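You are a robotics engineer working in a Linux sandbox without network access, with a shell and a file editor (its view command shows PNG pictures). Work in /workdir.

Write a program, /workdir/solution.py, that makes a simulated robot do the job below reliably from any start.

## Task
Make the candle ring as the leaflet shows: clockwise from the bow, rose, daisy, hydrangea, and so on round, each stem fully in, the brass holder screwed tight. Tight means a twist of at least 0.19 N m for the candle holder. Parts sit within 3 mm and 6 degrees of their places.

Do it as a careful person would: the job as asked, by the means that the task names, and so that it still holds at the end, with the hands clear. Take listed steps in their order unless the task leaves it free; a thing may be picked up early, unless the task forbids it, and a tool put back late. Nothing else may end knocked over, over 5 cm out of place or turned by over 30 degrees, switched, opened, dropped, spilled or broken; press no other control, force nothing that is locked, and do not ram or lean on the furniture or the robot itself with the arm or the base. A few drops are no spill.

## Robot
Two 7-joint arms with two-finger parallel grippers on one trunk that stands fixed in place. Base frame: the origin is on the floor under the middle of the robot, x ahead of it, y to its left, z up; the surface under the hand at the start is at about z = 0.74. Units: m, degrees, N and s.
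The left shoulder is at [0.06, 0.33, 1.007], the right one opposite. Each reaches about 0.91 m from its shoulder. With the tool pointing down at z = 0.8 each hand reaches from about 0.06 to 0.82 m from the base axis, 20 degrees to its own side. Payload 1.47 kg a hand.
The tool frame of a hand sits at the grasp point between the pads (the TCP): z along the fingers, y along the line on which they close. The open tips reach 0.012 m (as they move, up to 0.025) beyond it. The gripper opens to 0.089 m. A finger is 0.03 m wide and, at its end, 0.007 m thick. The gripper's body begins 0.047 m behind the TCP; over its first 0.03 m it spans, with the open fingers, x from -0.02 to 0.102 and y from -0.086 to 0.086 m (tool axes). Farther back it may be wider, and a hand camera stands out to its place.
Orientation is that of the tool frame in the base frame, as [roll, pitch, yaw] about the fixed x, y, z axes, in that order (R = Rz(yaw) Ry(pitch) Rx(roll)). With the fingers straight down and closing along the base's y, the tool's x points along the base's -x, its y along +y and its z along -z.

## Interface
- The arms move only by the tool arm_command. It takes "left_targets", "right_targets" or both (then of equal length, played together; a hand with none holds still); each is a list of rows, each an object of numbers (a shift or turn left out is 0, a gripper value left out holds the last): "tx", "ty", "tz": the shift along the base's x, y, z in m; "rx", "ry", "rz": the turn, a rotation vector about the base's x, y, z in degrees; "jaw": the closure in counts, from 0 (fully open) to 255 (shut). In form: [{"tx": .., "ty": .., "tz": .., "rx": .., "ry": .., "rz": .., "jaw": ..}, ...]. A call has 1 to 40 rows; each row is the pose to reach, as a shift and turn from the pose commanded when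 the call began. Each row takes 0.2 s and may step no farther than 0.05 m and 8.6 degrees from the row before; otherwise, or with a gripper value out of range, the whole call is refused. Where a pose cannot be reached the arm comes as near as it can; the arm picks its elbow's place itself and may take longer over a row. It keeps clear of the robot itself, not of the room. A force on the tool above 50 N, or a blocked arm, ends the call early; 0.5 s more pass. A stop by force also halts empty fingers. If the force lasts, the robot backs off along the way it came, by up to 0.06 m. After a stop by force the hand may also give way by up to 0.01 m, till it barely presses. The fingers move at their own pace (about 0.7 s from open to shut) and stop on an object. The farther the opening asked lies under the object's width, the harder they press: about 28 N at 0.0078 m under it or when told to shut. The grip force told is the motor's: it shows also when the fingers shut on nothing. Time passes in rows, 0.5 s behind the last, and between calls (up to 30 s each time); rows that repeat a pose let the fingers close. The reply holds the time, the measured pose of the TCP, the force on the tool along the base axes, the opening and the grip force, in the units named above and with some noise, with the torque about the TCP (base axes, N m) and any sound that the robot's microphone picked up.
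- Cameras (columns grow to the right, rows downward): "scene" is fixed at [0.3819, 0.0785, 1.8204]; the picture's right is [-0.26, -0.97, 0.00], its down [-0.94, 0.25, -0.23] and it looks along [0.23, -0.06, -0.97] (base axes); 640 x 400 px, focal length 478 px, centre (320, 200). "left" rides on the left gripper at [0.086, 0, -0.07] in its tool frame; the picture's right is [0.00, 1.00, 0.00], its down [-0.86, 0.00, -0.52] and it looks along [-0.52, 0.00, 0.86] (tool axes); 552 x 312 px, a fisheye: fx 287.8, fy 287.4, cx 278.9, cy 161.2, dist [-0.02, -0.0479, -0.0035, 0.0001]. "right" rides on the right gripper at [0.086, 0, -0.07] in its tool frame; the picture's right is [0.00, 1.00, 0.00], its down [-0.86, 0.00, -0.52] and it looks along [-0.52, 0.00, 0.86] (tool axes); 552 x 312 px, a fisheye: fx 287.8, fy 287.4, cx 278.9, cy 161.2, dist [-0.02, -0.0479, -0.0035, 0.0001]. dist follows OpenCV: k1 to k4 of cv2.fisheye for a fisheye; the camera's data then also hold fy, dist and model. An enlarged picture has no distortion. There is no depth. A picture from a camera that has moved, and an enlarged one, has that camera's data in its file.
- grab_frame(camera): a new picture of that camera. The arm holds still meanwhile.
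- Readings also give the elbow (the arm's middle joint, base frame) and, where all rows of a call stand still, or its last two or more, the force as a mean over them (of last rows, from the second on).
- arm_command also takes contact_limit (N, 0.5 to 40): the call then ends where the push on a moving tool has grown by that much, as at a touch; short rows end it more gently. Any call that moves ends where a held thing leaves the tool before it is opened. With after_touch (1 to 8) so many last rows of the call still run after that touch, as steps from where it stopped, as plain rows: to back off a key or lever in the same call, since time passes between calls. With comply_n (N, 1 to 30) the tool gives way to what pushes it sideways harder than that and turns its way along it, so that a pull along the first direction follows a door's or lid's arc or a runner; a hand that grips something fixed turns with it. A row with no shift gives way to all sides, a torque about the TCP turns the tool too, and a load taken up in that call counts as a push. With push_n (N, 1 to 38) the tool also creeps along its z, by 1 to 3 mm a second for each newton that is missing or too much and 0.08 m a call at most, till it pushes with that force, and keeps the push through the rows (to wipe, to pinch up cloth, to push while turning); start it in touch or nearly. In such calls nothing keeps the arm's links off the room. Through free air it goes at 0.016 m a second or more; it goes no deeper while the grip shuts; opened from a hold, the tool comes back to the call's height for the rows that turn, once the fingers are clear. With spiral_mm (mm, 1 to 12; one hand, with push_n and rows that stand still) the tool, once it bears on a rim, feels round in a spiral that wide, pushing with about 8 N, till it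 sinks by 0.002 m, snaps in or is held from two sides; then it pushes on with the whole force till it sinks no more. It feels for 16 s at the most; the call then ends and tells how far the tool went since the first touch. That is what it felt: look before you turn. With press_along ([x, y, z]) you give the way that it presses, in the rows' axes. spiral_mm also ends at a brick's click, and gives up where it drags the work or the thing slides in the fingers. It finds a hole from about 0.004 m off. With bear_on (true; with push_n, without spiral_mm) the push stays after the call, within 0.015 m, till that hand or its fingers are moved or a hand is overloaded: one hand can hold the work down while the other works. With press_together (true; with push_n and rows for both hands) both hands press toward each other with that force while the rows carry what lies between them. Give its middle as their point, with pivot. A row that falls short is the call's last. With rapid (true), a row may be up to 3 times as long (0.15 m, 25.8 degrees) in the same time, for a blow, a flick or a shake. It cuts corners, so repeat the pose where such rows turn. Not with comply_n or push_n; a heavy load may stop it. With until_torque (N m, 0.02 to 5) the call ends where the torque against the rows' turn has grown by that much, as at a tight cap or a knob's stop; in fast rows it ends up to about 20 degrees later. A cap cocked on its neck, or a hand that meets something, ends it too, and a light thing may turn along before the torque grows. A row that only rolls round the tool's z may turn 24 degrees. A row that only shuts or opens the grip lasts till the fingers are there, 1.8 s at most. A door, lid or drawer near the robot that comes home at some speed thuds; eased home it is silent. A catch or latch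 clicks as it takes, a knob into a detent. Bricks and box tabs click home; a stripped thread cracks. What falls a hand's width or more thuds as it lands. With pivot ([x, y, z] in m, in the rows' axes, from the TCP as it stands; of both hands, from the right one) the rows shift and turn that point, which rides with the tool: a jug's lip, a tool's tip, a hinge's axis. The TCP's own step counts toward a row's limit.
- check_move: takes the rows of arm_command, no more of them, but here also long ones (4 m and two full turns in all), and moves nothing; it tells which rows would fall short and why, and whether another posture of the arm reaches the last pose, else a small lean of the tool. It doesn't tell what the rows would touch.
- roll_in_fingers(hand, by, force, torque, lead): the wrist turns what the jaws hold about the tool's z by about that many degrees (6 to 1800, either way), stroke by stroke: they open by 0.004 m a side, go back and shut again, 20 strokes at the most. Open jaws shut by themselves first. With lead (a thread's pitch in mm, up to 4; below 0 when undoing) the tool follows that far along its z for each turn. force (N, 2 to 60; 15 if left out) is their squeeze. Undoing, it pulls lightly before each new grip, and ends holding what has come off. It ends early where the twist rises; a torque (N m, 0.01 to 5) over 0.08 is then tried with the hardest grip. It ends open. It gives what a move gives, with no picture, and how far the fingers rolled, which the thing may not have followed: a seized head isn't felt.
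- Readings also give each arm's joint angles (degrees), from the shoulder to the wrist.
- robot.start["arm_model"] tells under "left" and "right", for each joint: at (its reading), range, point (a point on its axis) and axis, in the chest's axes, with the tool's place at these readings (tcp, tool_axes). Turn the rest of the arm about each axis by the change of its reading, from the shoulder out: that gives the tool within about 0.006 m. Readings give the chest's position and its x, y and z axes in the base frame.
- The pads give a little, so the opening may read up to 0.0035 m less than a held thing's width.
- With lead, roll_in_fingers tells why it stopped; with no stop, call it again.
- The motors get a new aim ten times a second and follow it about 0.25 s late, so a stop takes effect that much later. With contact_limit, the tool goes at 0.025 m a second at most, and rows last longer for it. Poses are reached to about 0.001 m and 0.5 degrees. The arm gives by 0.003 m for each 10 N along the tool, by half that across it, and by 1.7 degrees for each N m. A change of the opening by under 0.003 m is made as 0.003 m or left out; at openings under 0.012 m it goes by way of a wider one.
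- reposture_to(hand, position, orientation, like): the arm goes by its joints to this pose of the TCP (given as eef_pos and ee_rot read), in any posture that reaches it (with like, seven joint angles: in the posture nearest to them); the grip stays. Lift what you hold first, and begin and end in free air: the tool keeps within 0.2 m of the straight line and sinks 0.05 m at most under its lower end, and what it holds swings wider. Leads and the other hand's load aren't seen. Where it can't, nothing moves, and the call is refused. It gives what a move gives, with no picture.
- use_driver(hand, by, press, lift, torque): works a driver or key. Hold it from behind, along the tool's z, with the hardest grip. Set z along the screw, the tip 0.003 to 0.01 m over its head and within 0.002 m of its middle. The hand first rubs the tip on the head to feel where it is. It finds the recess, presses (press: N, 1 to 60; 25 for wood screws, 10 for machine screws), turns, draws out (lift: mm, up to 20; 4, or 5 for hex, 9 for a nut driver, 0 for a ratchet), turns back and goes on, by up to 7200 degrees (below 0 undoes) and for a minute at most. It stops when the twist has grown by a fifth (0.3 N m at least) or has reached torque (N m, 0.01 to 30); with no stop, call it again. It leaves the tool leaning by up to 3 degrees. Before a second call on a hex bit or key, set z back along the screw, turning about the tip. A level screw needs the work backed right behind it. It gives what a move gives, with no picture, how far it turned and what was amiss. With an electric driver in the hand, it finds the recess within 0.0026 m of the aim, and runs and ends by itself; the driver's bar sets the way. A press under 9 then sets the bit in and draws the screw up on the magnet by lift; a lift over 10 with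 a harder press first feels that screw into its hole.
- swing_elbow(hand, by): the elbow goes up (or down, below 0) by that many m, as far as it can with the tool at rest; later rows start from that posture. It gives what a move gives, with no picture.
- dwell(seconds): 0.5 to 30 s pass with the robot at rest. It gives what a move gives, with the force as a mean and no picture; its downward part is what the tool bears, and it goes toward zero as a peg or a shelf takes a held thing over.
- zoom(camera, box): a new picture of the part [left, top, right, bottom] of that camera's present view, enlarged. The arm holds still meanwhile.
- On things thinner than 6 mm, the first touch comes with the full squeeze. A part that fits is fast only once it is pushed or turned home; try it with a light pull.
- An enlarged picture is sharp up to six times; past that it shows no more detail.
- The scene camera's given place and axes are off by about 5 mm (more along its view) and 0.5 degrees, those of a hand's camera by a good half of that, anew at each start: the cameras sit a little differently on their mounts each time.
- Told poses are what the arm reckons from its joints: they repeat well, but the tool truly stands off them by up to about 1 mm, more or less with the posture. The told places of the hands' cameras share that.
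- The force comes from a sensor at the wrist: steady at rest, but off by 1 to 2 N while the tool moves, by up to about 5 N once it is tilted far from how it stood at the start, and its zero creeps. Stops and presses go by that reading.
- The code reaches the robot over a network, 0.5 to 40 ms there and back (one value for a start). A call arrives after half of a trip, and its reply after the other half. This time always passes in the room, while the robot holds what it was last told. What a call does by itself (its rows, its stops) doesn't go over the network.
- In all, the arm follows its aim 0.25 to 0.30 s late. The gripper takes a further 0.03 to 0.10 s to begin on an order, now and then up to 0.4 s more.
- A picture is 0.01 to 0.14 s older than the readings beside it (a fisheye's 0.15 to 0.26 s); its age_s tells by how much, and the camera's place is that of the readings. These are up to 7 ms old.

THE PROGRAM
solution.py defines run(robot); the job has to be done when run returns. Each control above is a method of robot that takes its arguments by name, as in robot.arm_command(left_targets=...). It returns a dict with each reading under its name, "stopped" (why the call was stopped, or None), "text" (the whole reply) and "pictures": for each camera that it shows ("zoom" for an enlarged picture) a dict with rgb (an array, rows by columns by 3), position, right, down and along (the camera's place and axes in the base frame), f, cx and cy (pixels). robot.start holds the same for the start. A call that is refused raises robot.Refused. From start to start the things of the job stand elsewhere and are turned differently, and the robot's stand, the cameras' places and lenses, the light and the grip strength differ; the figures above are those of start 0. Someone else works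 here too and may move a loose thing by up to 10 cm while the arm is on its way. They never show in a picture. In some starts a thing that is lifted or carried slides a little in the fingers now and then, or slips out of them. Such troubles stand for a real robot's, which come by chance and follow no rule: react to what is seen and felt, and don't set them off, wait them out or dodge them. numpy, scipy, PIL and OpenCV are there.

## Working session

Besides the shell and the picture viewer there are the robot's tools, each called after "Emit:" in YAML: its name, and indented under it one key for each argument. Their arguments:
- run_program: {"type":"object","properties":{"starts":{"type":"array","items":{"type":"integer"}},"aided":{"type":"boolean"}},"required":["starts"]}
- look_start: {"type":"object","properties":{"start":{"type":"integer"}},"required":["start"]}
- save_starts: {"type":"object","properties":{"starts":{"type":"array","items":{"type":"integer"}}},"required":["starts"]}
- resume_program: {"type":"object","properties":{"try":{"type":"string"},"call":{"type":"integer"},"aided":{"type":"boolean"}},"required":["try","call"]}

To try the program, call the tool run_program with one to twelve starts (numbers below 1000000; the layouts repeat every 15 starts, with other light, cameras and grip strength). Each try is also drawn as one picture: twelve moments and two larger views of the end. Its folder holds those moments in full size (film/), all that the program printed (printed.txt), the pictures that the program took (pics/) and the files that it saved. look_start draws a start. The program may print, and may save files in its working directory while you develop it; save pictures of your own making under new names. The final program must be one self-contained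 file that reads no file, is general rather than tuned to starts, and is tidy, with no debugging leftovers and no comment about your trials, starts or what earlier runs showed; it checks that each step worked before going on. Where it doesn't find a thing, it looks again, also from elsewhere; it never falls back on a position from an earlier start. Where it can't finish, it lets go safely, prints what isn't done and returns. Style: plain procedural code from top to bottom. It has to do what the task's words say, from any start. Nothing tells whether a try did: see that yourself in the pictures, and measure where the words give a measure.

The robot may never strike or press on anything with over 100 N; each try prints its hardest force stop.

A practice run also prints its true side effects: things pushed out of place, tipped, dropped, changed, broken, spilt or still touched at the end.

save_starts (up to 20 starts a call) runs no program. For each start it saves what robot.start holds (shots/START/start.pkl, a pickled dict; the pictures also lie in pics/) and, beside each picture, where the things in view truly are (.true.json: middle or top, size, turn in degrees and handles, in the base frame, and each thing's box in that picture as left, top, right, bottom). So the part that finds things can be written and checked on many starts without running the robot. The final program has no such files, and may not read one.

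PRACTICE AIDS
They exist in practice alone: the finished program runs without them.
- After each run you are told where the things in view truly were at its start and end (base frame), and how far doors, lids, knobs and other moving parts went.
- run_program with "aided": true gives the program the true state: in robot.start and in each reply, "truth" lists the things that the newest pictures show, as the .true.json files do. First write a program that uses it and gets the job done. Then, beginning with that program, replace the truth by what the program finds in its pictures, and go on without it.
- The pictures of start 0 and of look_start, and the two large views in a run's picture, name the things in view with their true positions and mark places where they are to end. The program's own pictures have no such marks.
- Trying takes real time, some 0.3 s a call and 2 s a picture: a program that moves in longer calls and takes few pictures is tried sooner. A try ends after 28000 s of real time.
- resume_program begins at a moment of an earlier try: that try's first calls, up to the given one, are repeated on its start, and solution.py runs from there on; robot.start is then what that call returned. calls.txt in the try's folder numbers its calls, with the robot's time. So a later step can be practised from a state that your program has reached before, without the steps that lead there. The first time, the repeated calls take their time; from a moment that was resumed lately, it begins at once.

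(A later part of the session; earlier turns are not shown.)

```bash
cd /workdir && ls && wc -l src/*.py && ls runs
```

```text
__pycache__
build.sh
dev
mont.py
pics
runs
shots
solution.py
src
src_v1
start0
   78 src/a_head.py
  285 src/b_move.py
  214 src/c_see.py
  187 src/d_look.py
  254 src/e_work.py
  248 src/f_rescue.py
   61 src/g_run.py
   67 src/z_dev.py
 1394 total
002_start1
003_start1
004_start1
005_start1
006_start1
007_start1
008_start1
009_start1
010_start1
011_start15
011_start17
011_start18
011_start19
012_start16
012_start20
012_start21
012_start22
012_start23
012_start24
012_start25
012_start26
012_start27
012_start28
012_start29
013_start1
014_start0
014_start2
014_start3
014_start4
014_start5
014_start6
015_start0
015_start10
015_start11
015_start4
015_start6
015_start7
015_start8
015_start9
016_start30
016_start31
016_start32
016_start33
016_start34
016_start35
016_start36
016_start37
016_start38
016_start39
016_start42
016_start43
017_start44
017_start45
017_start46
017_start48
018_start35
018_start36
```

```bash
cd /workdir && cat src/a_head.py src/b_move.py
```

```text
"""Builds the candle ring as the leaflet shows.

The holder is screwed on first; then come the bow, the roses, the daisies, the
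hydrangeas, the candle and the chimney. Everything is found with the hand cameras.
A part that has fallen over is stood up again: a pick in a hole of a rack, the others
on the table.

A tool pose is (x, y, z, yaw, tilt): yaw is the bearing of the camera side of the hand,
and tilt leans the fingers toward that side, about the level line on which they close.
"""
from functools import lru_cache, partial

import cv2
import numpy as np
from scipy.optimize import least_squares, linear_sum_assignment, minimize
from scipy.spatial.transform import Rotation

HANDS = ("left", "right")
SIDE = {"left": 1, "right": -1}
TABLE = 0.74
RACK_TOP = 0.758

# The ring and its leaflet. A place is the number of a hole, clockwise, or None for the middle.
HOLES = 13
HOLE_CIRCLE = 0.088
RING_TOP = 0.772
RING_RADIUS = 0.113
LEAFLET_HALF_WIDTH = 0.21
LEAFLET_TOP = 1.02
LEAFLET_LEAN = np.radians(30)
PLACES = dict(holder=(None,), bow=(0,), rose=(1, 4, 7, 10), daisy=(2, 5, 8, 11),
              hydrangea=(3, 6, 9, 12), candle=(None,), chimney=(None,))
THREAD_TRAVEL = 0.004
TIGHT = 0.26

# The parts: width, height, the fingertips' height over the foot in the grip, the heights at which
# the foot sits in its place and may first touch on the way there, how high it may seem to sit,
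# and how well a picture has to match for the part to count as upright.
PICK = dict(width=0.032, height=0.047, grip=0.0235, seat=0.753, rim=RING_TOP, play=0.006, match=0.8)
PARTS = dict(
    holder=dict(width=0.055, height=0.028, grip=0.008, seat=0.756, rim=0.768, play=0.002, match=0.6),
    rose=PICK, hydrangea=PICK, bow=PICK, daisy=PICK,
    chimney=dict(width=0.0475, height=0.088, grip=0.06, seat=0.768, rim=0.844, play=0.006, match=0.45),
    candle=dict(width=0.032, height=0.076, grip=0.032, seat=0.768, rim=0.78, play=0.006, match=0.35))
# What marks a part's middle from above: material, its height over the foot, a radius that holds it.
MARKS = dict(bow=("gold", 0.038, 0.021), rose=("red", 0.038, 0.021), daisy=("gold", 0.045, 0.011),
             hydrangea=("blue", 0.036, 0.021), holder=("gold", 0.026, 0.033), candle=("gold", 0.064, 0.009))
# The round pieces that make up a part, the biggest last: (height, radius) pairs, material, weight.
STALK = [(((0.0004, 0.0029), (0.018, 0.0029)), "moss", 3),
         (((0.018, 0.0075), (0.024, 0.011), (0.0275, 0.0085)), "moss", 1)]
HEAD = ((0.026, 0.011), (0.033, 0.0145), (0.041, 0.0145), (0.047, 0.008))
SHAPES = dict(
    bow=STALK + [(HEAD, "gold", 0.5)], rose=STALK + [(HEAD, "red", 0.5)],
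    daisy=STALK + [(HEAD, "daisy", 0.5)], hydrangea=STALK + [(HEAD, "blue", 0.5)],
    holder=[(((0, 0.015), (0.01, 0.015)), "gold", 1), (((0.01, 0.0275), (0.028, 0.0275)), "gold", 1)],
    candle=[(((0.06, 0.002), (0.065, 0.004), (0.075, 0.001)), "gold", 3),
            (((0, 0.0155), (0.058, 0.0155)), "bright", 1)],
    chimney=[(((0, 0.0237), (0.088, 0.0237)), "glass", 1)])

# The arm and the hand.
ARM_LENGTH = 0.6488
WRIST_OFFSET = 0.076
WRIST_TO_TCP = 0.2467
JAW_SPAN = 0.089
PAD_MIDDLE = 0.012
CAMERA_IN_TOOL = np.array([0.086, 0.0, -0.07])
CAMERA_DOWN = 31.2
PARK_JOINTS = [0, -16, 0, 128, 0, 68, 0]
YAWS = np.arange(-150.0, 151.0, 6.0)
TILTS = (0, 8, 15, 22, 29, 36, 43, 50)
FALLEN_TILTS = (-15, 0, 15, 30, 40, 50, 55, 60)
OPEN_TO_TAKE = 0.014
OPEN_TO_LEAVE = 0.008
NOTHING = np.zeros((0, 4))

state = {}


# ---------------------------------------------------------------- moving the arms

def tool_axes(pose):
    (cos, upright), (sin, lean) = np.cos(np.radians(pose[3:])), np.sin(np.radians(pose[3:]))
    return np.array([[cos * upright, sin, cos * lean], [sin * upright, -cos, sin * lean],
                     [lean, 0, -upright]])


def reading(hand, name):
    return np.array(state["reply"][f"{hand}_{name}"], float)


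def measured_pose(hand):
    _, pitch, yaw = reading(hand, "ee_rot")
    return np.array([*reading(hand, "eef_pos"), yaw, -pitch])


def raised(pose, height):
    return pose + [0, 0, height, 0, 0]


def interpolate(start, poses, step, turn=8.0):
    """The poses of the rows that lead from start through the given poses."""
    path = []
    for goal in poses:
        change = goal - start
        count = np.ceil(max(1, np.linalg.norm(change[:3]) / step, np.hypot(*change[3:]) / turn))
        path += [start + change * i / count for i in range(1, int(count) + 1)]
        start = goal
    return path


def play(paths, gap=None, **options):
    """Plays a list of poses for each hand given. Returns why it was stopped, or None."""
    count = max(len(path) for path in paths.values())
    for first in range(0, count, 20):
        targets = {}
        for hand, path in paths.items():
            start, rows = state["aim"][hand], []
            for index in range(first, min(first + 20, count)):
                pose = path[min(index, len(path) - 1)]
                turn = Rotation.from_matrix(tool_axes(pose) @ tool_axes(start).T)
                values = [*(pose - start)[:3], *turn.as_rotvec(degrees=True)]
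                rows.append(dict(zip(("tx", "ty", "tz", "rx", "ry", "rz"), map(float, values))))
                if gap is not None:
                    rows[-1]["jaw"] = int(round(255 * (1 - gap / JAW_SPAN)))
            targets[hand + "_targets"] = rows
            state["aim"][hand] = pose
        state["reply"] = state["robot"].arm_command(**targets, **options)
        stop = state["reply"]["stopped"]
        for hand in paths:
            here = measured_pose(hand)
            if not stop and np.linalg.norm((here - state["aim"][hand])[:3]) > 0.008:
                stop = "the hand fell short"
            if stop or "push_n" in options:
                state["aim"][hand] = here
        if stop:
            return stop
    return None


def move(hand, *poses, step=0.04, rest=0, **options):
    path = interpolate(state["aim"][hand], poses, step)
    return play({hand: path + path[-1:] * rest}, **options)


def set_gap(hand, gap):
    move(hand, state["aim"][hand], gap=gap)
    return float(reading(hand, "finger_gap"))


def settle_at(hand, pose):
    """Takes out the error that is left at the end of a move to this pose."""
    for _ in range(2):
        error = measured_pose(hand) - pose
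        if np.linalg.norm(error[:2]) < 0.0006 and abs(error[2]) < 0.001 and max(abs(error[3:])) < 0.7:
            break
        state["aim"][hand] = pose + error
        move(hand, pose)


def park(hand):
    """Takes the hand to its side, in a posture from which it reaches the whole table."""
    pose = np.array([0.38, 0.47 * SIDE[hand], 1.02, 0.0, 0.0])
    if np.allclose(state["aim"][hand], pose):
        return
    travel(hand, pose, step=0.048)
    try:
        state["reply"] = state["robot"].reposture_to(
            hand=hand, position=pose[:3].tolist(), orientation=[180, 0, 0], like=PARK_JOINTS)
    except state["robot"].Refused:
        return
    state["aim"][hand] = measured_pose(hand) if state["reply"]["stopped"] else pose


def use(hand):
    """Gets the other hand out of this one's way."""
    state["hand"] = hand
    park("left" if hand == "right" else "right")


# ---------------------------------------------------------------- reach and clearance

def shoulder(hand):
    return np.array([0.06, 0.33 * SIDE[hand], 1.007])


def bearing(hand, point):
    offset = point[:2] - shoulder(hand)[:2]
    return np.degrees(np.arctan2(offset[1], offset[0]))


def spare_reach(hand, pose):
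    """How much farther the arm could stretch at this pose; below 0 it is out of reach."""
    along = tool_axes(pose)[:, 2]
    wrist = pose[:3] - WRIST_TO_TCP * along - shoulder(hand)
    if abs(pose[3] - bearing(hand, wrist + shoulder(hand))) > 140 or pose[1] * SIDE[hand] < -0.25:
        return -1.0
    height = wrist @ along
    stretch = np.hypot(np.sqrt(wrist @ wrist - height ** 2) - WRIST_OFFSET, height)
    return min(ARM_LENGTH - stretch, wrist[0] - 0.17)


def fingertip(gap):
    """How far the fingertips reach beyond the TCP at this opening."""
    return np.sqrt(0.057 ** 2 - (gap / 2 - 0.009) ** 2) - 0.0317


@lru_cache(maxsize=None)
def hand_points(closed, opened):
    """Points on the hand and wrist in tool axes, with the fingers anywhere between two openings."""
    def box(low, high, spacing):
        axes = [np.linspace(a, b, int(np.ceil((b - a) / spacing)) + 1) for a, b in zip(low, high)]
        return np.stack(np.meshgrid(*axes), -1).reshape(-1, 3)

    inner, outer, tip = closed / 2, opened / 2, fingertip(closed)
    finger = np.vstack([box((-0.015, inner, tip - 0.011), (0.015, outer + 0.007, tip), 0.008),
                        box((-0.015, inner, tip - 0.04), (0.015, outer + 0.016, tip - 0.011), 0.008),
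                        box((-0.019, inner, -0.03), (0.019, outer + 0.032, -0.016), 0.015),
                        box((-0.019, inner, -0.05), (0.019, outer + 0.05, -0.031), 0.02)])
    return np.vstack([finger, finger * [1, -1, 1],
                      box((-0.035, -0.055, -0.09), (0.07, 0.055, -0.047), 0.025),
                      box((0.07, -0.03, -0.095), (0.115, 0.03, -0.055), 0.02),
                      box((-0.06, -0.04, -0.12), (-0.035, 0.04, -0.078), 0.025),
                      box((-0.05, -0.04, -0.2), (-0.05, 0.04, -0.12), 0.025),
                      box((-0.12, -0.05, -0.29), (-0.12, 0.05, -0.21), 0.025)])


def ring_point(place):
    """Where a place of the ring lies."""
    ring = state["ring"]
    if place is None:
        return ring["centre"].copy()
    angle = ring["angle"] - place * 2 * np.pi / HOLES
    return ring["centre"] + HOLE_CIRCLE * np.array([np.cos(angle), np.sin(angle)])


def open_places(kind):
    return [place for place in PLACES[kind] if (kind, place) not in state["fitted"]]


def loose(kind):
    return [thing for thing in state["things"] if thing["kind"] == kind]


def forget(thing):
    state["things"] = [other for other in state["things"] if other is not thing]


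def obstacles(but=None):
    """What stands on the table, as upright cylinders: x, y, radius and the height of the top."""
    rows = [(*point, 0.007, RACK_TOP + 0.001) for point in state["racks"]]
    rows += [(*thing["at"], PARTS[thing["kind"]]["width"] / 2, TABLE + PARTS[thing["kind"]]["height"])
             for thing in state["things"] if thing is not but]
    if state["ring"]:
        angles = np.linspace(0, 2 * np.pi, 40, endpoint=False)
        rows += [(*(ring_point(None) + 0.087 * np.array([np.cos(a), np.sin(a)])), 0.027, RING_TOP - 0.002)
                 for a in angles]
    rows += [(*ring_point(place), PARTS[kind]["width"] / 2, PARTS[kind]["seat"] + PARTS[kind]["height"])
             for kind, place in state["fitted"]]
    return np.reshape(rows, (-1, 4))


def clearance(pose, points, cylinders):
    """The least room round points of the hand, at this pose and anywhere straight above it."""
    behind_fingers = points[:, 2] < -0.03
    points = points @ tool_axes(pose).T + pose[:3]
    room = min(leaflet_distance(points).min() - 0.008, points[behind_fingers, 2].min() - TABLE - 0.005, 0.02)
    for top in np.unique(cylinders[:, 3]):
        low = points[points[:, 2] < top + 0.01]
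        if len(low):
            x, y, radius, _ = cylinders[cylinders[:, 3] == top].T
            near = np.hypot(x - pose[0], y - pose[1]) < np.hypot(*(low[:, :2] - pose[:2]).T).max() + 0.05
            beside = np.hypot(low[:, :1] - x[near], low[:, 1:2] - y[near]) - radius[near]
            room = min(room, np.maximum(beside, 2 * (low[:, 2:] - top)).min(initial=room))
    return room


def safe_height(hang):
    """The TCP's height at which a load that reaches this far down passes over everything."""
    return max(obstacles()[:, 3].max(initial=0), TABLE + 0.09) + hang + 0.015


def travel(hand, goal, hang=0.03, **options):
    """Moves to a pose above the tops of all things; hang is how far the load reaches down."""
    start = state["aim"][hand]
    height = safe_height(hang)
    first, last = (raised(pose, max(0, height - pose[2])) for pose in (start, goal))
    points = np.vstack([hand_points(0.03, 0.07), [0, 0, hang]])

    def drawn_in(pose, radius):
        offset = pose[:2] - shoulder(hand)[:2]
        return pose - np.r_[offset * max(0, 1 - radius / np.linalg.norm(offset)), 0, 0, 0]

    for radius in (1.0, 0.72, 0.66, 0.6, 0.55):
        way = [first, drawn_in(first, radius), drawn_in(last, radius), last]
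        if all(spare_reach(hand, pose) > 0 and clearance(pose, points, NOTHING) > 0
               for pose in interpolate(first, way[1:], 0.03)[1:-1]):
            break
    way = [pose for pose, before in zip(way + [goal], [start] + way) if not np.allclose(pose, before)]
    return move(hand, *(way or [goal]), **options)


# ---------------------------------------------------------------- choosing the grips

def hold_pose(hold, point, yaw, tilt):
    """The tool pose that brings hold, a point in tool axes, to a point of the room."""
    return np.array([*(point - tool_axes((0, 0, 0, yaw, tilt)) @ hold), yaw, tilt])


def pinch_pose(kind, at, low, yaw, tilt):
    """The tool pose with the pads round a part at this point and their lowest edge at this height."""
    lean = np.radians(tilt)
    height = low + PAD_MIDDLE * np.cos(lean) + 0.015 * abs(np.sin(lean))
    return hold_pose([0, 0, fingertip(PARTS[kind]["width"]) - PAD_MIDDLE], [*at, height], yaw, tilt)


def grip_pose(kind, at, foot, yaw, tilt):
    """The tool pose that holds an upright part standing at this point and height."""
    return pinch_pose(kind, at, foot + PARTS[kind]["grip"], yaw, tilt)


def pose_cost(hand, kind, pose, slack, cylinders):
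    """What a pose with the jaws round a part costs: little with room to spare, infinite if it can't be."""
    width = PARTS[kind]["width"]
    lifted = raised(pose, TABLE + 0.135 + PARTS[kind]["grip"] - pose[2])
    reach = min(spare_reach(hand, pose), spare_reach(hand, lifted) + 0.003)
    room = clearance(pose, hand_points(width, width + slack), cylinders) if reach > 0.006 else 0
    if room <= 0.002:
        return np.inf
    failures = sum(other == hand and all(abs(pose - failed) < [0.02, 0.02, 0.05, 25, 20])
                   for other, failed in state["failed"])
    return (4000 * max(0, 0.009 - room) + 700 * max(0, 0.025 - reach) + 60 * failures
            + 0.05 * abs(pose[3] - bearing(hand, pose)) + 30 * max(0, -SIDE[hand] * pose[1]))


def yaw_costs(hand, kind, at, foot, tilt, slack, cylinders):
    """What each of YAWS costs for holding an upright part at this tilt."""
    return np.array([pose_cost(hand, kind, grip_pose(kind, at, foot, yaw, tilt), slack, cylinders) for yaw in YAWS])


def best_grip(job, at, foot, slack, but=None):
    """The grip pose with the most room at the job's tilt, or None."""
    costs = yaw_costs(job["hand"], job["kind"], at, foot, job["tilt"], slack, obstacles(but))
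    return grip_pose(job["kind"], at, foot, YAWS[costs.argmin()], job["tilt"]) if costs.min() < np.inf else None


def choose_job(kind):
    """The part, place, hand and tilt to go on with, such that the other parts fit in too; or None."""
    things, places = loose(kind), open_places(kind)
    if not things:
        return None
    ways = [(hand, tilt) for hand in HANDS for tilt in TILTS]
    around = obstacles()
    takes = np.array([[yaw_costs(hand, kind, thing["at"], TABLE, tilt, OPEN_TO_TAKE, obstacles(thing)).min()
                       for hand, tilt in ways] for thing in things])
    puts = np.array([[yaw_costs(hand, kind, ring_point(place), PARTS[kind]["seat"], tilt, OPEN_TO_LEAVE,
                                around).min() for hand, tilt in ways] for place in places])
    costs = np.minimum(takes[:, None] + puts[None] + [0.6 * tilt for _, tilt in ways], 1e4)
    pairs = zip(*linear_sum_assignment(costs.min(-1)))
    i, j = min(pairs, key=lambda pair: costs[pair].min())
    hand, tilt = ways[costs[i, j].argmin()]
    return dict(kind=kind, thing=things[i], place=places[j], hand=hand, tilt=tilt) if costs[i, j].min() < 1e4 else None
```

```bash
cd /workdir && cat src/c_see.py src/d_look.py
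```

```text
# ---------------------------------------------------------------- pictures

def project(picture, points):
    """Pixel columns and rows of points given in the base frame."""
    offset = np.asarray(points, float) - picture["position"]
    x, y, z = (offset @ picture[axis] for axis in ("right", "down", "along"))
    if picture.get("model") == "fisheye":
        radius = np.hypot(x, y) + 1e-12
        angle = np.arctan2(radius, z)
        scale = angle * np.polyval([*picture["dist"][::-1], 1], angle ** 2) / radius
    else:
        scale = 1 / np.maximum(z, 1e-3)
    return np.stack([picture["cx"] + picture["f"] * scale * x,
                     picture["cy"] + picture.get("fy", picture["f"]) * scale * y], -1)


def corrected(picture, error):
    """The picture with its camera shifted and turned by an error given in tool axes."""
    tool = picture["tool"]
    turn = Rotation.from_rotvec(tool @ error[3:]).as_matrix()
    axes = {axis: turn @ picture[axis] for axis in ("right", "down", "along")}
    return dict(picture, position=picture["position"] + tool @ error[:3], **axes)


def log_tones(picture):
    """Redness, blueness and lightness of each pixel, as logarithms."""
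    logs = np.log(picture["rgb"].astype(np.float32) + 4)
    return np.dstack([logs[..., 0] - logs[..., 1], logs[..., 2] - logs[..., 1], logs.mean(-1)])


def table_tone(pictures):
    """The tone that the bare table has in these pictures of one camera."""
    tones = np.concatenate([log_tones(p)[::4, ::4].reshape(-1, 3) for p in pictures])
    beige = (abs(tones[:, 0] - 0.05) < 0.15) & (abs(tones[:, 1] + 0.17) < 0.15) & (tones[:, 2] > 4)
    return np.median(tones[beige], axis=0)


def ramp(values, zero, one):
    return np.clip((values - zero) / (one - zero), 0, 1)


def materials(picture):
    """How much each pixel looks like each material, judged against the table's tone."""
    red, blue, light = np.moveaxis(log_tones(picture) - picture["table"], -1, 0)
    layers = dict(
        red=ramp(red, 0.45, 0.9) * ramp(blue, -0.2, 0.0),
        blue=ramp(blue, 0.28, 0.45) * ramp(red, 0.1, 0.0),
        gold=ramp(blue, -0.12, -0.3) * ramp(red, 0.0, 0.06),
        pink=ramp(red, 0.025, 0.09) * ramp(abs(blue - 0.05), 0.1, 0.06) * ramp(red, 0.45, 0.3),
        glass=ramp(red, 0.03, 0.08) * ramp(red, 0.45, 0.3) * ramp(abs(blue - 0.13), 0.18, 0.14),
        petal=ramp(blue, 0.005, 0.04) * ramp(blue, 0.17, 0.13) * ramp(abs(red + 0.02), 0.08, 0.05),
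        wax=ramp(abs(blue + 0.015), 0.06, 0.035) * ramp(abs(red), 0.05, 0.025),
        moss=ramp(red, -0.1, -0.18) * ramp(blue, -0.05, -0.15),
        slate=ramp(abs(blue - 0.19), 0.12, 0.07) * ramp(light, -0.45, -0.6),
        paper=ramp(blue, 0.03, 0.07) * ramp(blue, 0.25, 0.2) * ramp(light, -0.65, -0.5),
        brass=np.maximum(picture["rgb"] @ [1.5, -0.75, -0.5], 0),
        light=light)
    layers["daisy"] = np.maximum(layers["petal"], layers["gold"]) * ramp(light, -0.9, -0.6)
    span = (int(0.35 * picture["f"]),) * 2
    usual = cv2.blur(light * layers["wax"], span) / (cv2.blur(layers["wax"], span) + 1e-3)
    layers["bright"] = layers["wax"] * ramp(light - usual, 0, 0.12)
    return layers


def make_grid(low, high, cell):
    """A level grid of points; the first index runs along x and the second along y."""
    axes = [np.arange(a, b + cell / 2, cell) for a, b in zip(low, high)]
    return dict(points=np.dstack(np.meshgrid(*axes, indexing="ij")), cell=cell)


def grid_around(centre, half, cell):
    return make_grid(np.subtract(centre[:2], half), np.add(centre[:2], half), cell)


def plan_view(picture, grid):
    """A function that gives the map of a material on the grid at a height."""
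    layers = materials(picture)
    layers["seen"] = clear_pixels(picture)
    pixels = {}

    def layer(name, height):
        if height not in pixels:
            level = np.full(grid["points"].shape[:2], height)
            pixels[height] = project(picture, np.dstack([grid["points"], level])).astype(np.float32)
        return cv2.remap(layers[name].astype(np.float32), pixels[height], None, cv2.INTER_LINEAR)
    return layer


def clear_pixels(picture):
    """The pixels that lie within the lens's circle and beside the shut fingers."""
    if picture.get("model") != "fisheye":
        return np.ones(picture["rgb"].shape[:2])
    rows, columns = np.indices(picture["rgb"].shape[:2])
    across = abs(columns - picture["cx"]) / picture["f"]
    down = (rows - picture["cy"]) / picture["f"]
    fingers = (down > 0.09) & (across < 0.07 + 0.5 * down)
    return ~fingers & (np.hypot(across, down) < 0.9)


def band(values, grid, inner, outer):
    """The mean of a map over a circular band round each of its points."""
    reach = int(np.ceil(outer / grid["cell"])) + 1
    radius = np.hypot(*np.mgrid[-reach:reach + 1, -reach:reach + 1])
    kernel = np.clip(outer / grid["cell"] - radius + 0.5, 0, 1)
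    if inner:
        kernel -= np.clip(inner / grid["cell"] - radius + 0.5, 0, 1)
    return cv2.filter2D(values, -1, kernel / kernel.sum(), borderType=cv2.BORDER_REPLICATE)


def likeness(kind, layer, grid, foot=TABLE):
    """For each point of the grid, how well an upright part of this kind fits there (up to 1)."""
    def mean(name, height, inner, outer):
        return band(layer(name, round(foot + height, 4)), grid, inner, outer)

    if kind == "rose":
        return mean("red", 0.038, 0, 0.013)
    if kind == "hydrangea":
        return mean("blue", 0.038, 0, 0.013)
    if kind == "bow":
        return mean("gold", 0.038, 0, 0.013) - mean("gold", 0.038, 0.021, 0.026)
    if kind == "daisy":
        return np.minimum(mean("gold", 0.044, 0, 0.005), 1.2 * mean("petal", 0.044, 0.009, 0.013))
    if kind == "holder":
        return 2 * mean("gold", 0.024, 0, 0.026) - 1
    if kind == "candle":
        edge = mean("light", 0.058, 0.007, 0.014) - mean("light", 0.058, 0.018, 0.023)
        flame = ramp(mean("gold", 0.066, 0, 0.005), 0, 0.18)
        wax = ramp(mean("wax", 0.058, 0.008, 0.014), 0.5, 0.9)
        return flame * wax * (0.55 + 0.45 * ramp(edge, 0, 0.12))
    walls = [mean("pink", height, 0.019, 0.024) for height in (0.01, 0.044, 0.08)]
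    rim = mean("glass", 0.088, 0.021, 0.0237) - mean("glass", 0.088, 0.0245, 0.027)
    return np.maximum(np.min(walls, axis=0), rim)


def stray_likeness(kind, layer, grid):
    """For each point of the grid, how much a part of this kind may lie there, whichever way round."""
    radius, scores = PARTS[kind]["width"] / 2, []
    for height in (RACK_TOP, 0.78):
        colour = layer(SHAPES[kind][-1][1], height)
        score = band(colour, grid, 0, radius) - band(colour, grid, radius + 0.008, radius + 0.02)
        if PARTS[kind] is PICK:
            score *= ramp(band(layer("moss", height), grid, 0, 0.03), 0, 0.05)
        if kind == "candle":
            score *= ramp(band(layer("light", height), grid, 0, 0.01)
                          - band(layer("light", height), grid, 0.018, 0.028), 0, 0.25)
        scores.append(score)
    return np.max(scores, axis=0)


def rack_hole_likeness(layer, grid):
    """How well an empty hole of a rack fits at each point of the grid."""
    light, slate = layer("light", RACK_TOP), layer("slate", RACK_TOP)
    darker = band(light, grid, 0.005, 0.009) - band(light, grid, 0, 0.003)
    return ramp(darker, 0, 3) * ramp(band(slate, grid, 0.006, 0.012), 0.5, 0.9)


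def peaks(score, grid, least, apart):
    """The local maxima of a map as (score, point), best first."""
    score, found = score.copy(), []
    while score.max() > least:
        index = np.unravel_index(score.argmax(), score.shape)
        point = grid["points"][index]
        distance = np.linalg.norm(grid["points"] - point, axis=-1)
        weight = np.where(distance < apart / 3, np.maximum(score - 0.85 * score[index], 0), 0)
        found.append((score[index], np.tensordot(weight, grid["points"], 2) / weight.sum()))
        score[distance < apart] = 0
    return found


# ---------------------------------------------------------------- the table as a whole

def merge_views(pictures, grid, makers):
    """The maps that the makers draw from each picture, merged; the steepest views count most."""
    sums, weights = dict.fromkeys(makers, 0), 1e-4
    for picture in pictures:
        layer = plan_view(picture, grid)
        off_axis = np.linalg.norm(grid["points"] - picture["position"][:2], axis=-1)
        seen = ramp(band(layer("seen", 0.778), grid, 0, 0.024), 0.8, 1)
        weight = seen * np.cos(np.arctan2(off_axis, picture["position"][2] - 0.778)) ** 8
        for name, maker in makers.items():
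            sums[name] = sums[name] + weight * maker(layer, grid)
        weights = weights + weight
    return {name: (values / weights).astype(np.float32) for name, values in sums.items()}


def find_leaflet(paper, grid):
    """The middle of the leaflet's foot and the level direction in which it leans back."""
    size = int(0.26 / grid["cell"])
    x, y = np.mgrid[-size // 2:size // 2 + 1, -size:size + 1] * grid["cell"]
    x = x - x.mean()
    best = (0.0, None)
    for angle in np.radians(np.arange(-24, 25, 1.5)):
        depth, across = x * np.cos(angle) + y * np.sin(angle), y * np.cos(angle) - x * np.sin(angle)
        face = (abs(depth - 0.008) < 0.008) & (abs(across) < LEAFLET_HALF_WIDTH)
        around = (abs(depth) < 0.016) & (abs(across) < LEAFLET_HALF_WIDTH + 0.03) & ~face
        score = cv2.filter2D(paper, -1, (face / face.sum() - around / face.sum()).astype(np.float32))
        score[grid["points"][..., 0] > 1.0] = 0
        if score.max() > best[0]:
            foot = grid["points"][np.unravel_index(score.argmax(), score.shape)]
            best = (score.max(), dict(foot=foot, back=np.array([np.cos(angle), np.sin(angle)])))
    return best[1] if best[0] > 0.3 else None


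def leaflet_distance(points):
    """How far points lie outside the wedge that the leaflet fills."""
    leaflet = state["leaflet"]
    if leaflet is None:
        return np.ones(points.shape[:-1])
    offset = points[..., :2] - leaflet["foot"]
    depth, across = offset @ leaflet["back"], offset @ (leaflet["back"][::-1] * [-1, 1])
    face = (points[..., 2] - TABLE) * np.sin(LEAFLET_LEAN) - depth * np.cos(LEAFLET_LEAN)
    return np.max([face, abs(across) - LEAFLET_HALF_WIDTH, points[..., 2] - LEAFLET_TOP], axis=0)


def open_ground(grid):
    """The points of a grid that lie within reach and in front of or beside the leaflet."""
    points = grid["points"]
    near = np.min([np.linalg.norm(points - shoulder(hand)[:2], axis=-1) for hand in HANDS], axis=0) < 0.91
    return near & (leaflet_distance(np.dstack([points, np.full(points.shape[:2], TABLE)])) > 0.008)


def list_things(maps, grid, least):
    """The upright parts that the maps show off the ring."""
    points = grid["points"]
    free = open_ground(grid) & (np.linalg.norm(points - ring_point(None), axis=-1) > RING_RADIUS + 0.008)
    things = []
    for kind in PARTS:
        for _, point in peaks(maps[kind] * free, grid, least, 0.03)[:len(open_places(kind))]:
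            things.append(dict(kind=kind, at=point))
            free &= np.linalg.norm(points - point, axis=-1) > PARTS[kind]["width"] / 2 + 0.011
    return things


def list_strays(kind):
    """The points at which the last survey shows what may be a fallen part of this kind."""
    grid = table_grid()
    score = merge_views(state["overview"], grid, {kind: partial(stray_likeness, kind)})[kind] * open_ground(grid)
    known = [thing["at"] for thing in state["things"]] + [ring_point(place) for _, place in state["fitted"]]
    return [point for _, point in peaks(score, grid, 0.09, 0.05)
            if all(np.linalg.norm(point - other) > 0.015 for other in known)][:6]


# ---------------------------------------------------------------- looking

def snap(hand, point=None, half=None):
    """A picture from this hand: the whole view, or a part enlarged that far round a point."""
    extra = dict(hand=hand, tool=Rotation.from_euler("xyz", reading(hand, "ee_rot"), degrees=True).as_matrix())
    if point is None:
        picture = state["robot"].grab_frame(camera=hand)["pictures"][hand]
    else:
        lens = state["robot"].start["pictures"][hand]
        x, y, z = (point - reading(hand, "eef_pos")) @ extra["tool"] - CAMERA_IN_TOOL
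        rows, columns = lens["rgb"].shape[:2]
        size = lens["f"] * np.arctan2(half, np.linalg.norm([x, y, z])) * np.array([1, rows / columns])
        middle = [lens["cx"] + lens["f"] * np.arctan2(y, np.hypot(x, z)),
                  lens["cy"] + lens["f"] * (np.arctan2(-x, z) - np.radians(CAMERA_DOWN))]
        middle = np.clip(middle, size, np.array([columns, rows]) - size)
        box = [*map(float, middle - size), *map(float, middle + size)]
        picture = state["robot"].zoom(camera=hand, box=box)["pictures"]["zoom"]
    picture = {name: np.array(value) if isinstance(value, list) else value for name, value in picture.items()}
    return corrected(dict(picture, table=state["table"].get(hand), **extra), state["error"][hand])


def camera_pose(at, height, yaw):
    """The tool pose from which the camera looks straight down on a point."""
    pose = np.array([*at, height, yaw, CAMERA_DOWN])
    pose[:3] -= tool_axes(pose) @ CAMERA_IN_TOOL
    return pose


def look_down(hand, at, yaw, half, hang=0.03, aside=(0, 0)):
    """An enlarged picture of a point from straight above, or from as near to that as can be.

    aside shifts the camera; hang is how far the hand's load reaches down.
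    """
    height = max(1.0, safe_height(hang) + 0.104)
    points = hand_points(0.03, 0.07)
    inward = (shoulder(hand)[:2] - at) / np.linalg.norm(shoulder(hand)[:2] - at)
    poses = (camera_pose(at + aside + inward * back, height, turn) for back in np.arange(0, 0.4, 0.01)
             for turn in sorted(YAWS, key=lambda turn: abs(turn - yaw)))
    travel(hand, next((pose for pose in poses if spare_reach(hand, pose) > 0.012
                       and clearance(pose, points, NOTHING) > 0.01), state["aim"][hand]), hang, rest=2)
    return snap(hand, np.array([*at, RING_TOP]), half)


def overview():
    """Pictures of the whole table, from both hands."""
    pictures = []
    for hand in HANDS:
        park(hand)
    for x, y in ((0.44, 0.16), (0.72, 0.16), (0.76, 0.4), (0.46, 0.4)):
        play({hand: interpolate(state["aim"][hand], [camera_pose((x, y * SIDE[hand]), 1.16, 0)] * 3, 0.045)
              for hand in HANDS}, gap=0)
        pictures += [snap(hand) for hand in HANDS]
    return pictures


def table_grid():
    return make_grid((0.26, -0.64), (1.06, 0.64), 0.002)


def survey():
    """Finds the leaflet, the ring, the racks and the upright parts. Returns whether it saw the ring."""
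    pictures = overview()
    for hand in HANDS:
        state["table"].setdefault(hand, table_tone([p for p in pictures if p["hand"] == hand]))
    state["overview"] = [dict(p, table=state["table"][p["hand"]]) for p in pictures]
    grid = table_grid()
    maps = merge_views(state["overview"], grid, dict(
        {kind: partial(likeness, kind) for kind in PARTS}, holes=rack_hole_likeness,
        moss=lambda layer, _: layer("moss", RING_TOP), slate=lambda layer, _: layer("slate", RACK_TOP),
        paper=lambda layer, _: layer("paper", TABLE + 0.005)))
    state["leaflet"] = find_leaflet(maps["paper"], grid) or state["leaflet"]
    moss = band(maps["moss"], grid, 0.06, RING_RADIUS) - band(maps["moss"], grid, 0, 0.05)
    rings = peaks(moss * band(maps["slate"], grid, 0.03, 0.05), grid, 0.05, 0.2)
    if not rings:
        return False
    state["ring"] = dict(centre=rings[0][1], angle=state["ring"]["angle"] if state["ring"] else np.pi)
    off_ring = np.linalg.norm(grid["points"] - ring_point(None), axis=-1) > RING_RADIUS
    state["racks"] = grid["points"][::5, ::5][((maps["slate"] > 0.5) & off_ring)[::5, ::5]]
    state["rack holes"] = [point for _, point in peaks(maps["holes"] * off_ring, grid, 0.08, 0.03)]
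    state["things"] = list_things(maps, grid, 0.35)
    return True


# ---------------------------------------------------------------- the ring

def eyelet_likeness(layer, grid):
    """How well a hole's brass eyelet fits at each point of the grid."""
    reach = int(round(0.008 / grid["cell"]))
    radius = np.hypot(*np.mgrid[-reach:reach + 1, -reach:reach + 1]) * grid["cell"]
    pattern = np.clip((0.0014 - abs(radius - 0.0057)) / grid["cell"] + 0.5, 0, 1).astype(np.float32)
    brass = cv2.copyMakeBorder(layer("brass", RING_TOP), *[reach] * 4, cv2.BORDER_REPLICATE)
    return cv2.matchTemplate(brass, pattern, cv2.TM_CCOEFF_NORMED)


def read_ring(picture):
    """Fits the ring to a picture. Returns where each hole, or the pick in it, is seen."""
    ring, fitted = state["ring"], {place: kind for kind, place in state["fitted"] if place is not None}
    grid = grid_around(ring["centre"], 0.126, 0.0006)
    layer = plan_view(picture, grid)
    maps = {kind: likeness(kind, layer, grid, PICK["seat"]) for kind in set(fitted.values())}
    maps[None] = eyelet_likeness(layer, grid)
    wide = {kind: cv2.dilate(np.maximum(values, 0) ** 2, np.ones((5, 5))) for kind, values in maps.items()}
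    middle, span = len(grid["points"]) // 2, 25
    best = (-1, None)
    for turn in np.arange(-180, 180) if fitted else np.arange(-14, 15):
        angles = ring["angle"] + np.radians(turn) - np.arange(HOLES) * 2 * np.pi / HOLES
        cells = middle + np.round(HOLE_CIRCLE / grid["cell"] * np.c_[np.cos(angles), np.sin(angles)]).astype(int)
        score = sum(wide[fitted.get(place)][i - span:i + span + 1, j - span:j + span + 1]
                    for place, (i, j) in enumerate(cells)) - 0.002 * abs(turn)
        if score.max() > best[0]:
            best = (score.max(), cells + np.unravel_index(score.argmax(), score.shape) - span)
    seen = {}
    for place, (i, j) in enumerate(best[1]):
        window = np.s_[i - 12:i + 13, j - 12:j + 13]
        found = peaks(maps[fitted.get(place)][window], dict(points=grid["points"][window]), 0.55, 0.03)
        if found and np.linalg.norm(found[0][1] - grid["points"][i, j]) < 0.0045:
            seen[place] = found[0][1]
    if len(seen) < 6:
        return {}
    spokes = np.exp(-2j * np.pi * np.array(list(seen)) / HOLES)
    points = np.array(list(seen.values())) @ [1, 1j]
    centre, first = np.linalg.lstsq(np.c_[np.ones(len(spokes)), spokes], points, rcond=None)[0]
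    state["ring"] = dict(centre=np.array([centre.real, centre.imag]), angle=np.angle(first))
    return seen


def calibrate(hand):
    """Finds how the camera sits on its mount, from views of the ring's eyelets at several yaws."""
    use(hand)
    views = []
    for turn in (-80, -30, 30, 80):
        centre = ring_point(None)
        inward = (shoulder(hand)[:2] - centre) / np.linalg.norm(shoulder(hand)[:2] - centre)
        poses = (camera_pose(centre + inward * back, 1.02, bearing(hand, centre) + turn)
                 for back in np.arange(0, 0.3, 0.01))
        travel(hand, next((pose for pose in poses if spare_reach(hand, pose) > 0.02), state["aim"][hand]), rest=2)
        picture = snap(hand, np.array([*centre, RING_TOP]), 0.14)
        seen = read_ring(picture)
        if seen:
            views.append((picture, np.array(list(seen)),
                          project(picture, [[*point, RING_TOP] for point in seen.values()])))

    def misfit(values):
        parts = [values[3:] / [0.003, 0.003, 0.003, 0.005, 0.005, 0.005]]
        for picture, places, pixels in views:
            angles = values[2] - places * 2 * np.pi / HOLES
            points = [*values[:2], RING_TOP] + HOLE_CIRCLE * np.c_[np.cos(angles), np.sin(angles), 0 * angles]
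            parts.append((project(corrected(picture, values[3:]), points) - pixels).ravel() / 2)
        return np.concatenate(parts)

    if len(views) < 3:
        return False
    guess = [*ring_point(None), state["ring"]["angle"], 0, 0, 0, 0, 0, 0]
    values = least_squares(misfit, guess, x_scale=0.001).x
    state["ring"] = dict(centre=values[:2], angle=values[2])
    state["error"][hand] = state["error"][hand] + values[3:]
    return True
```

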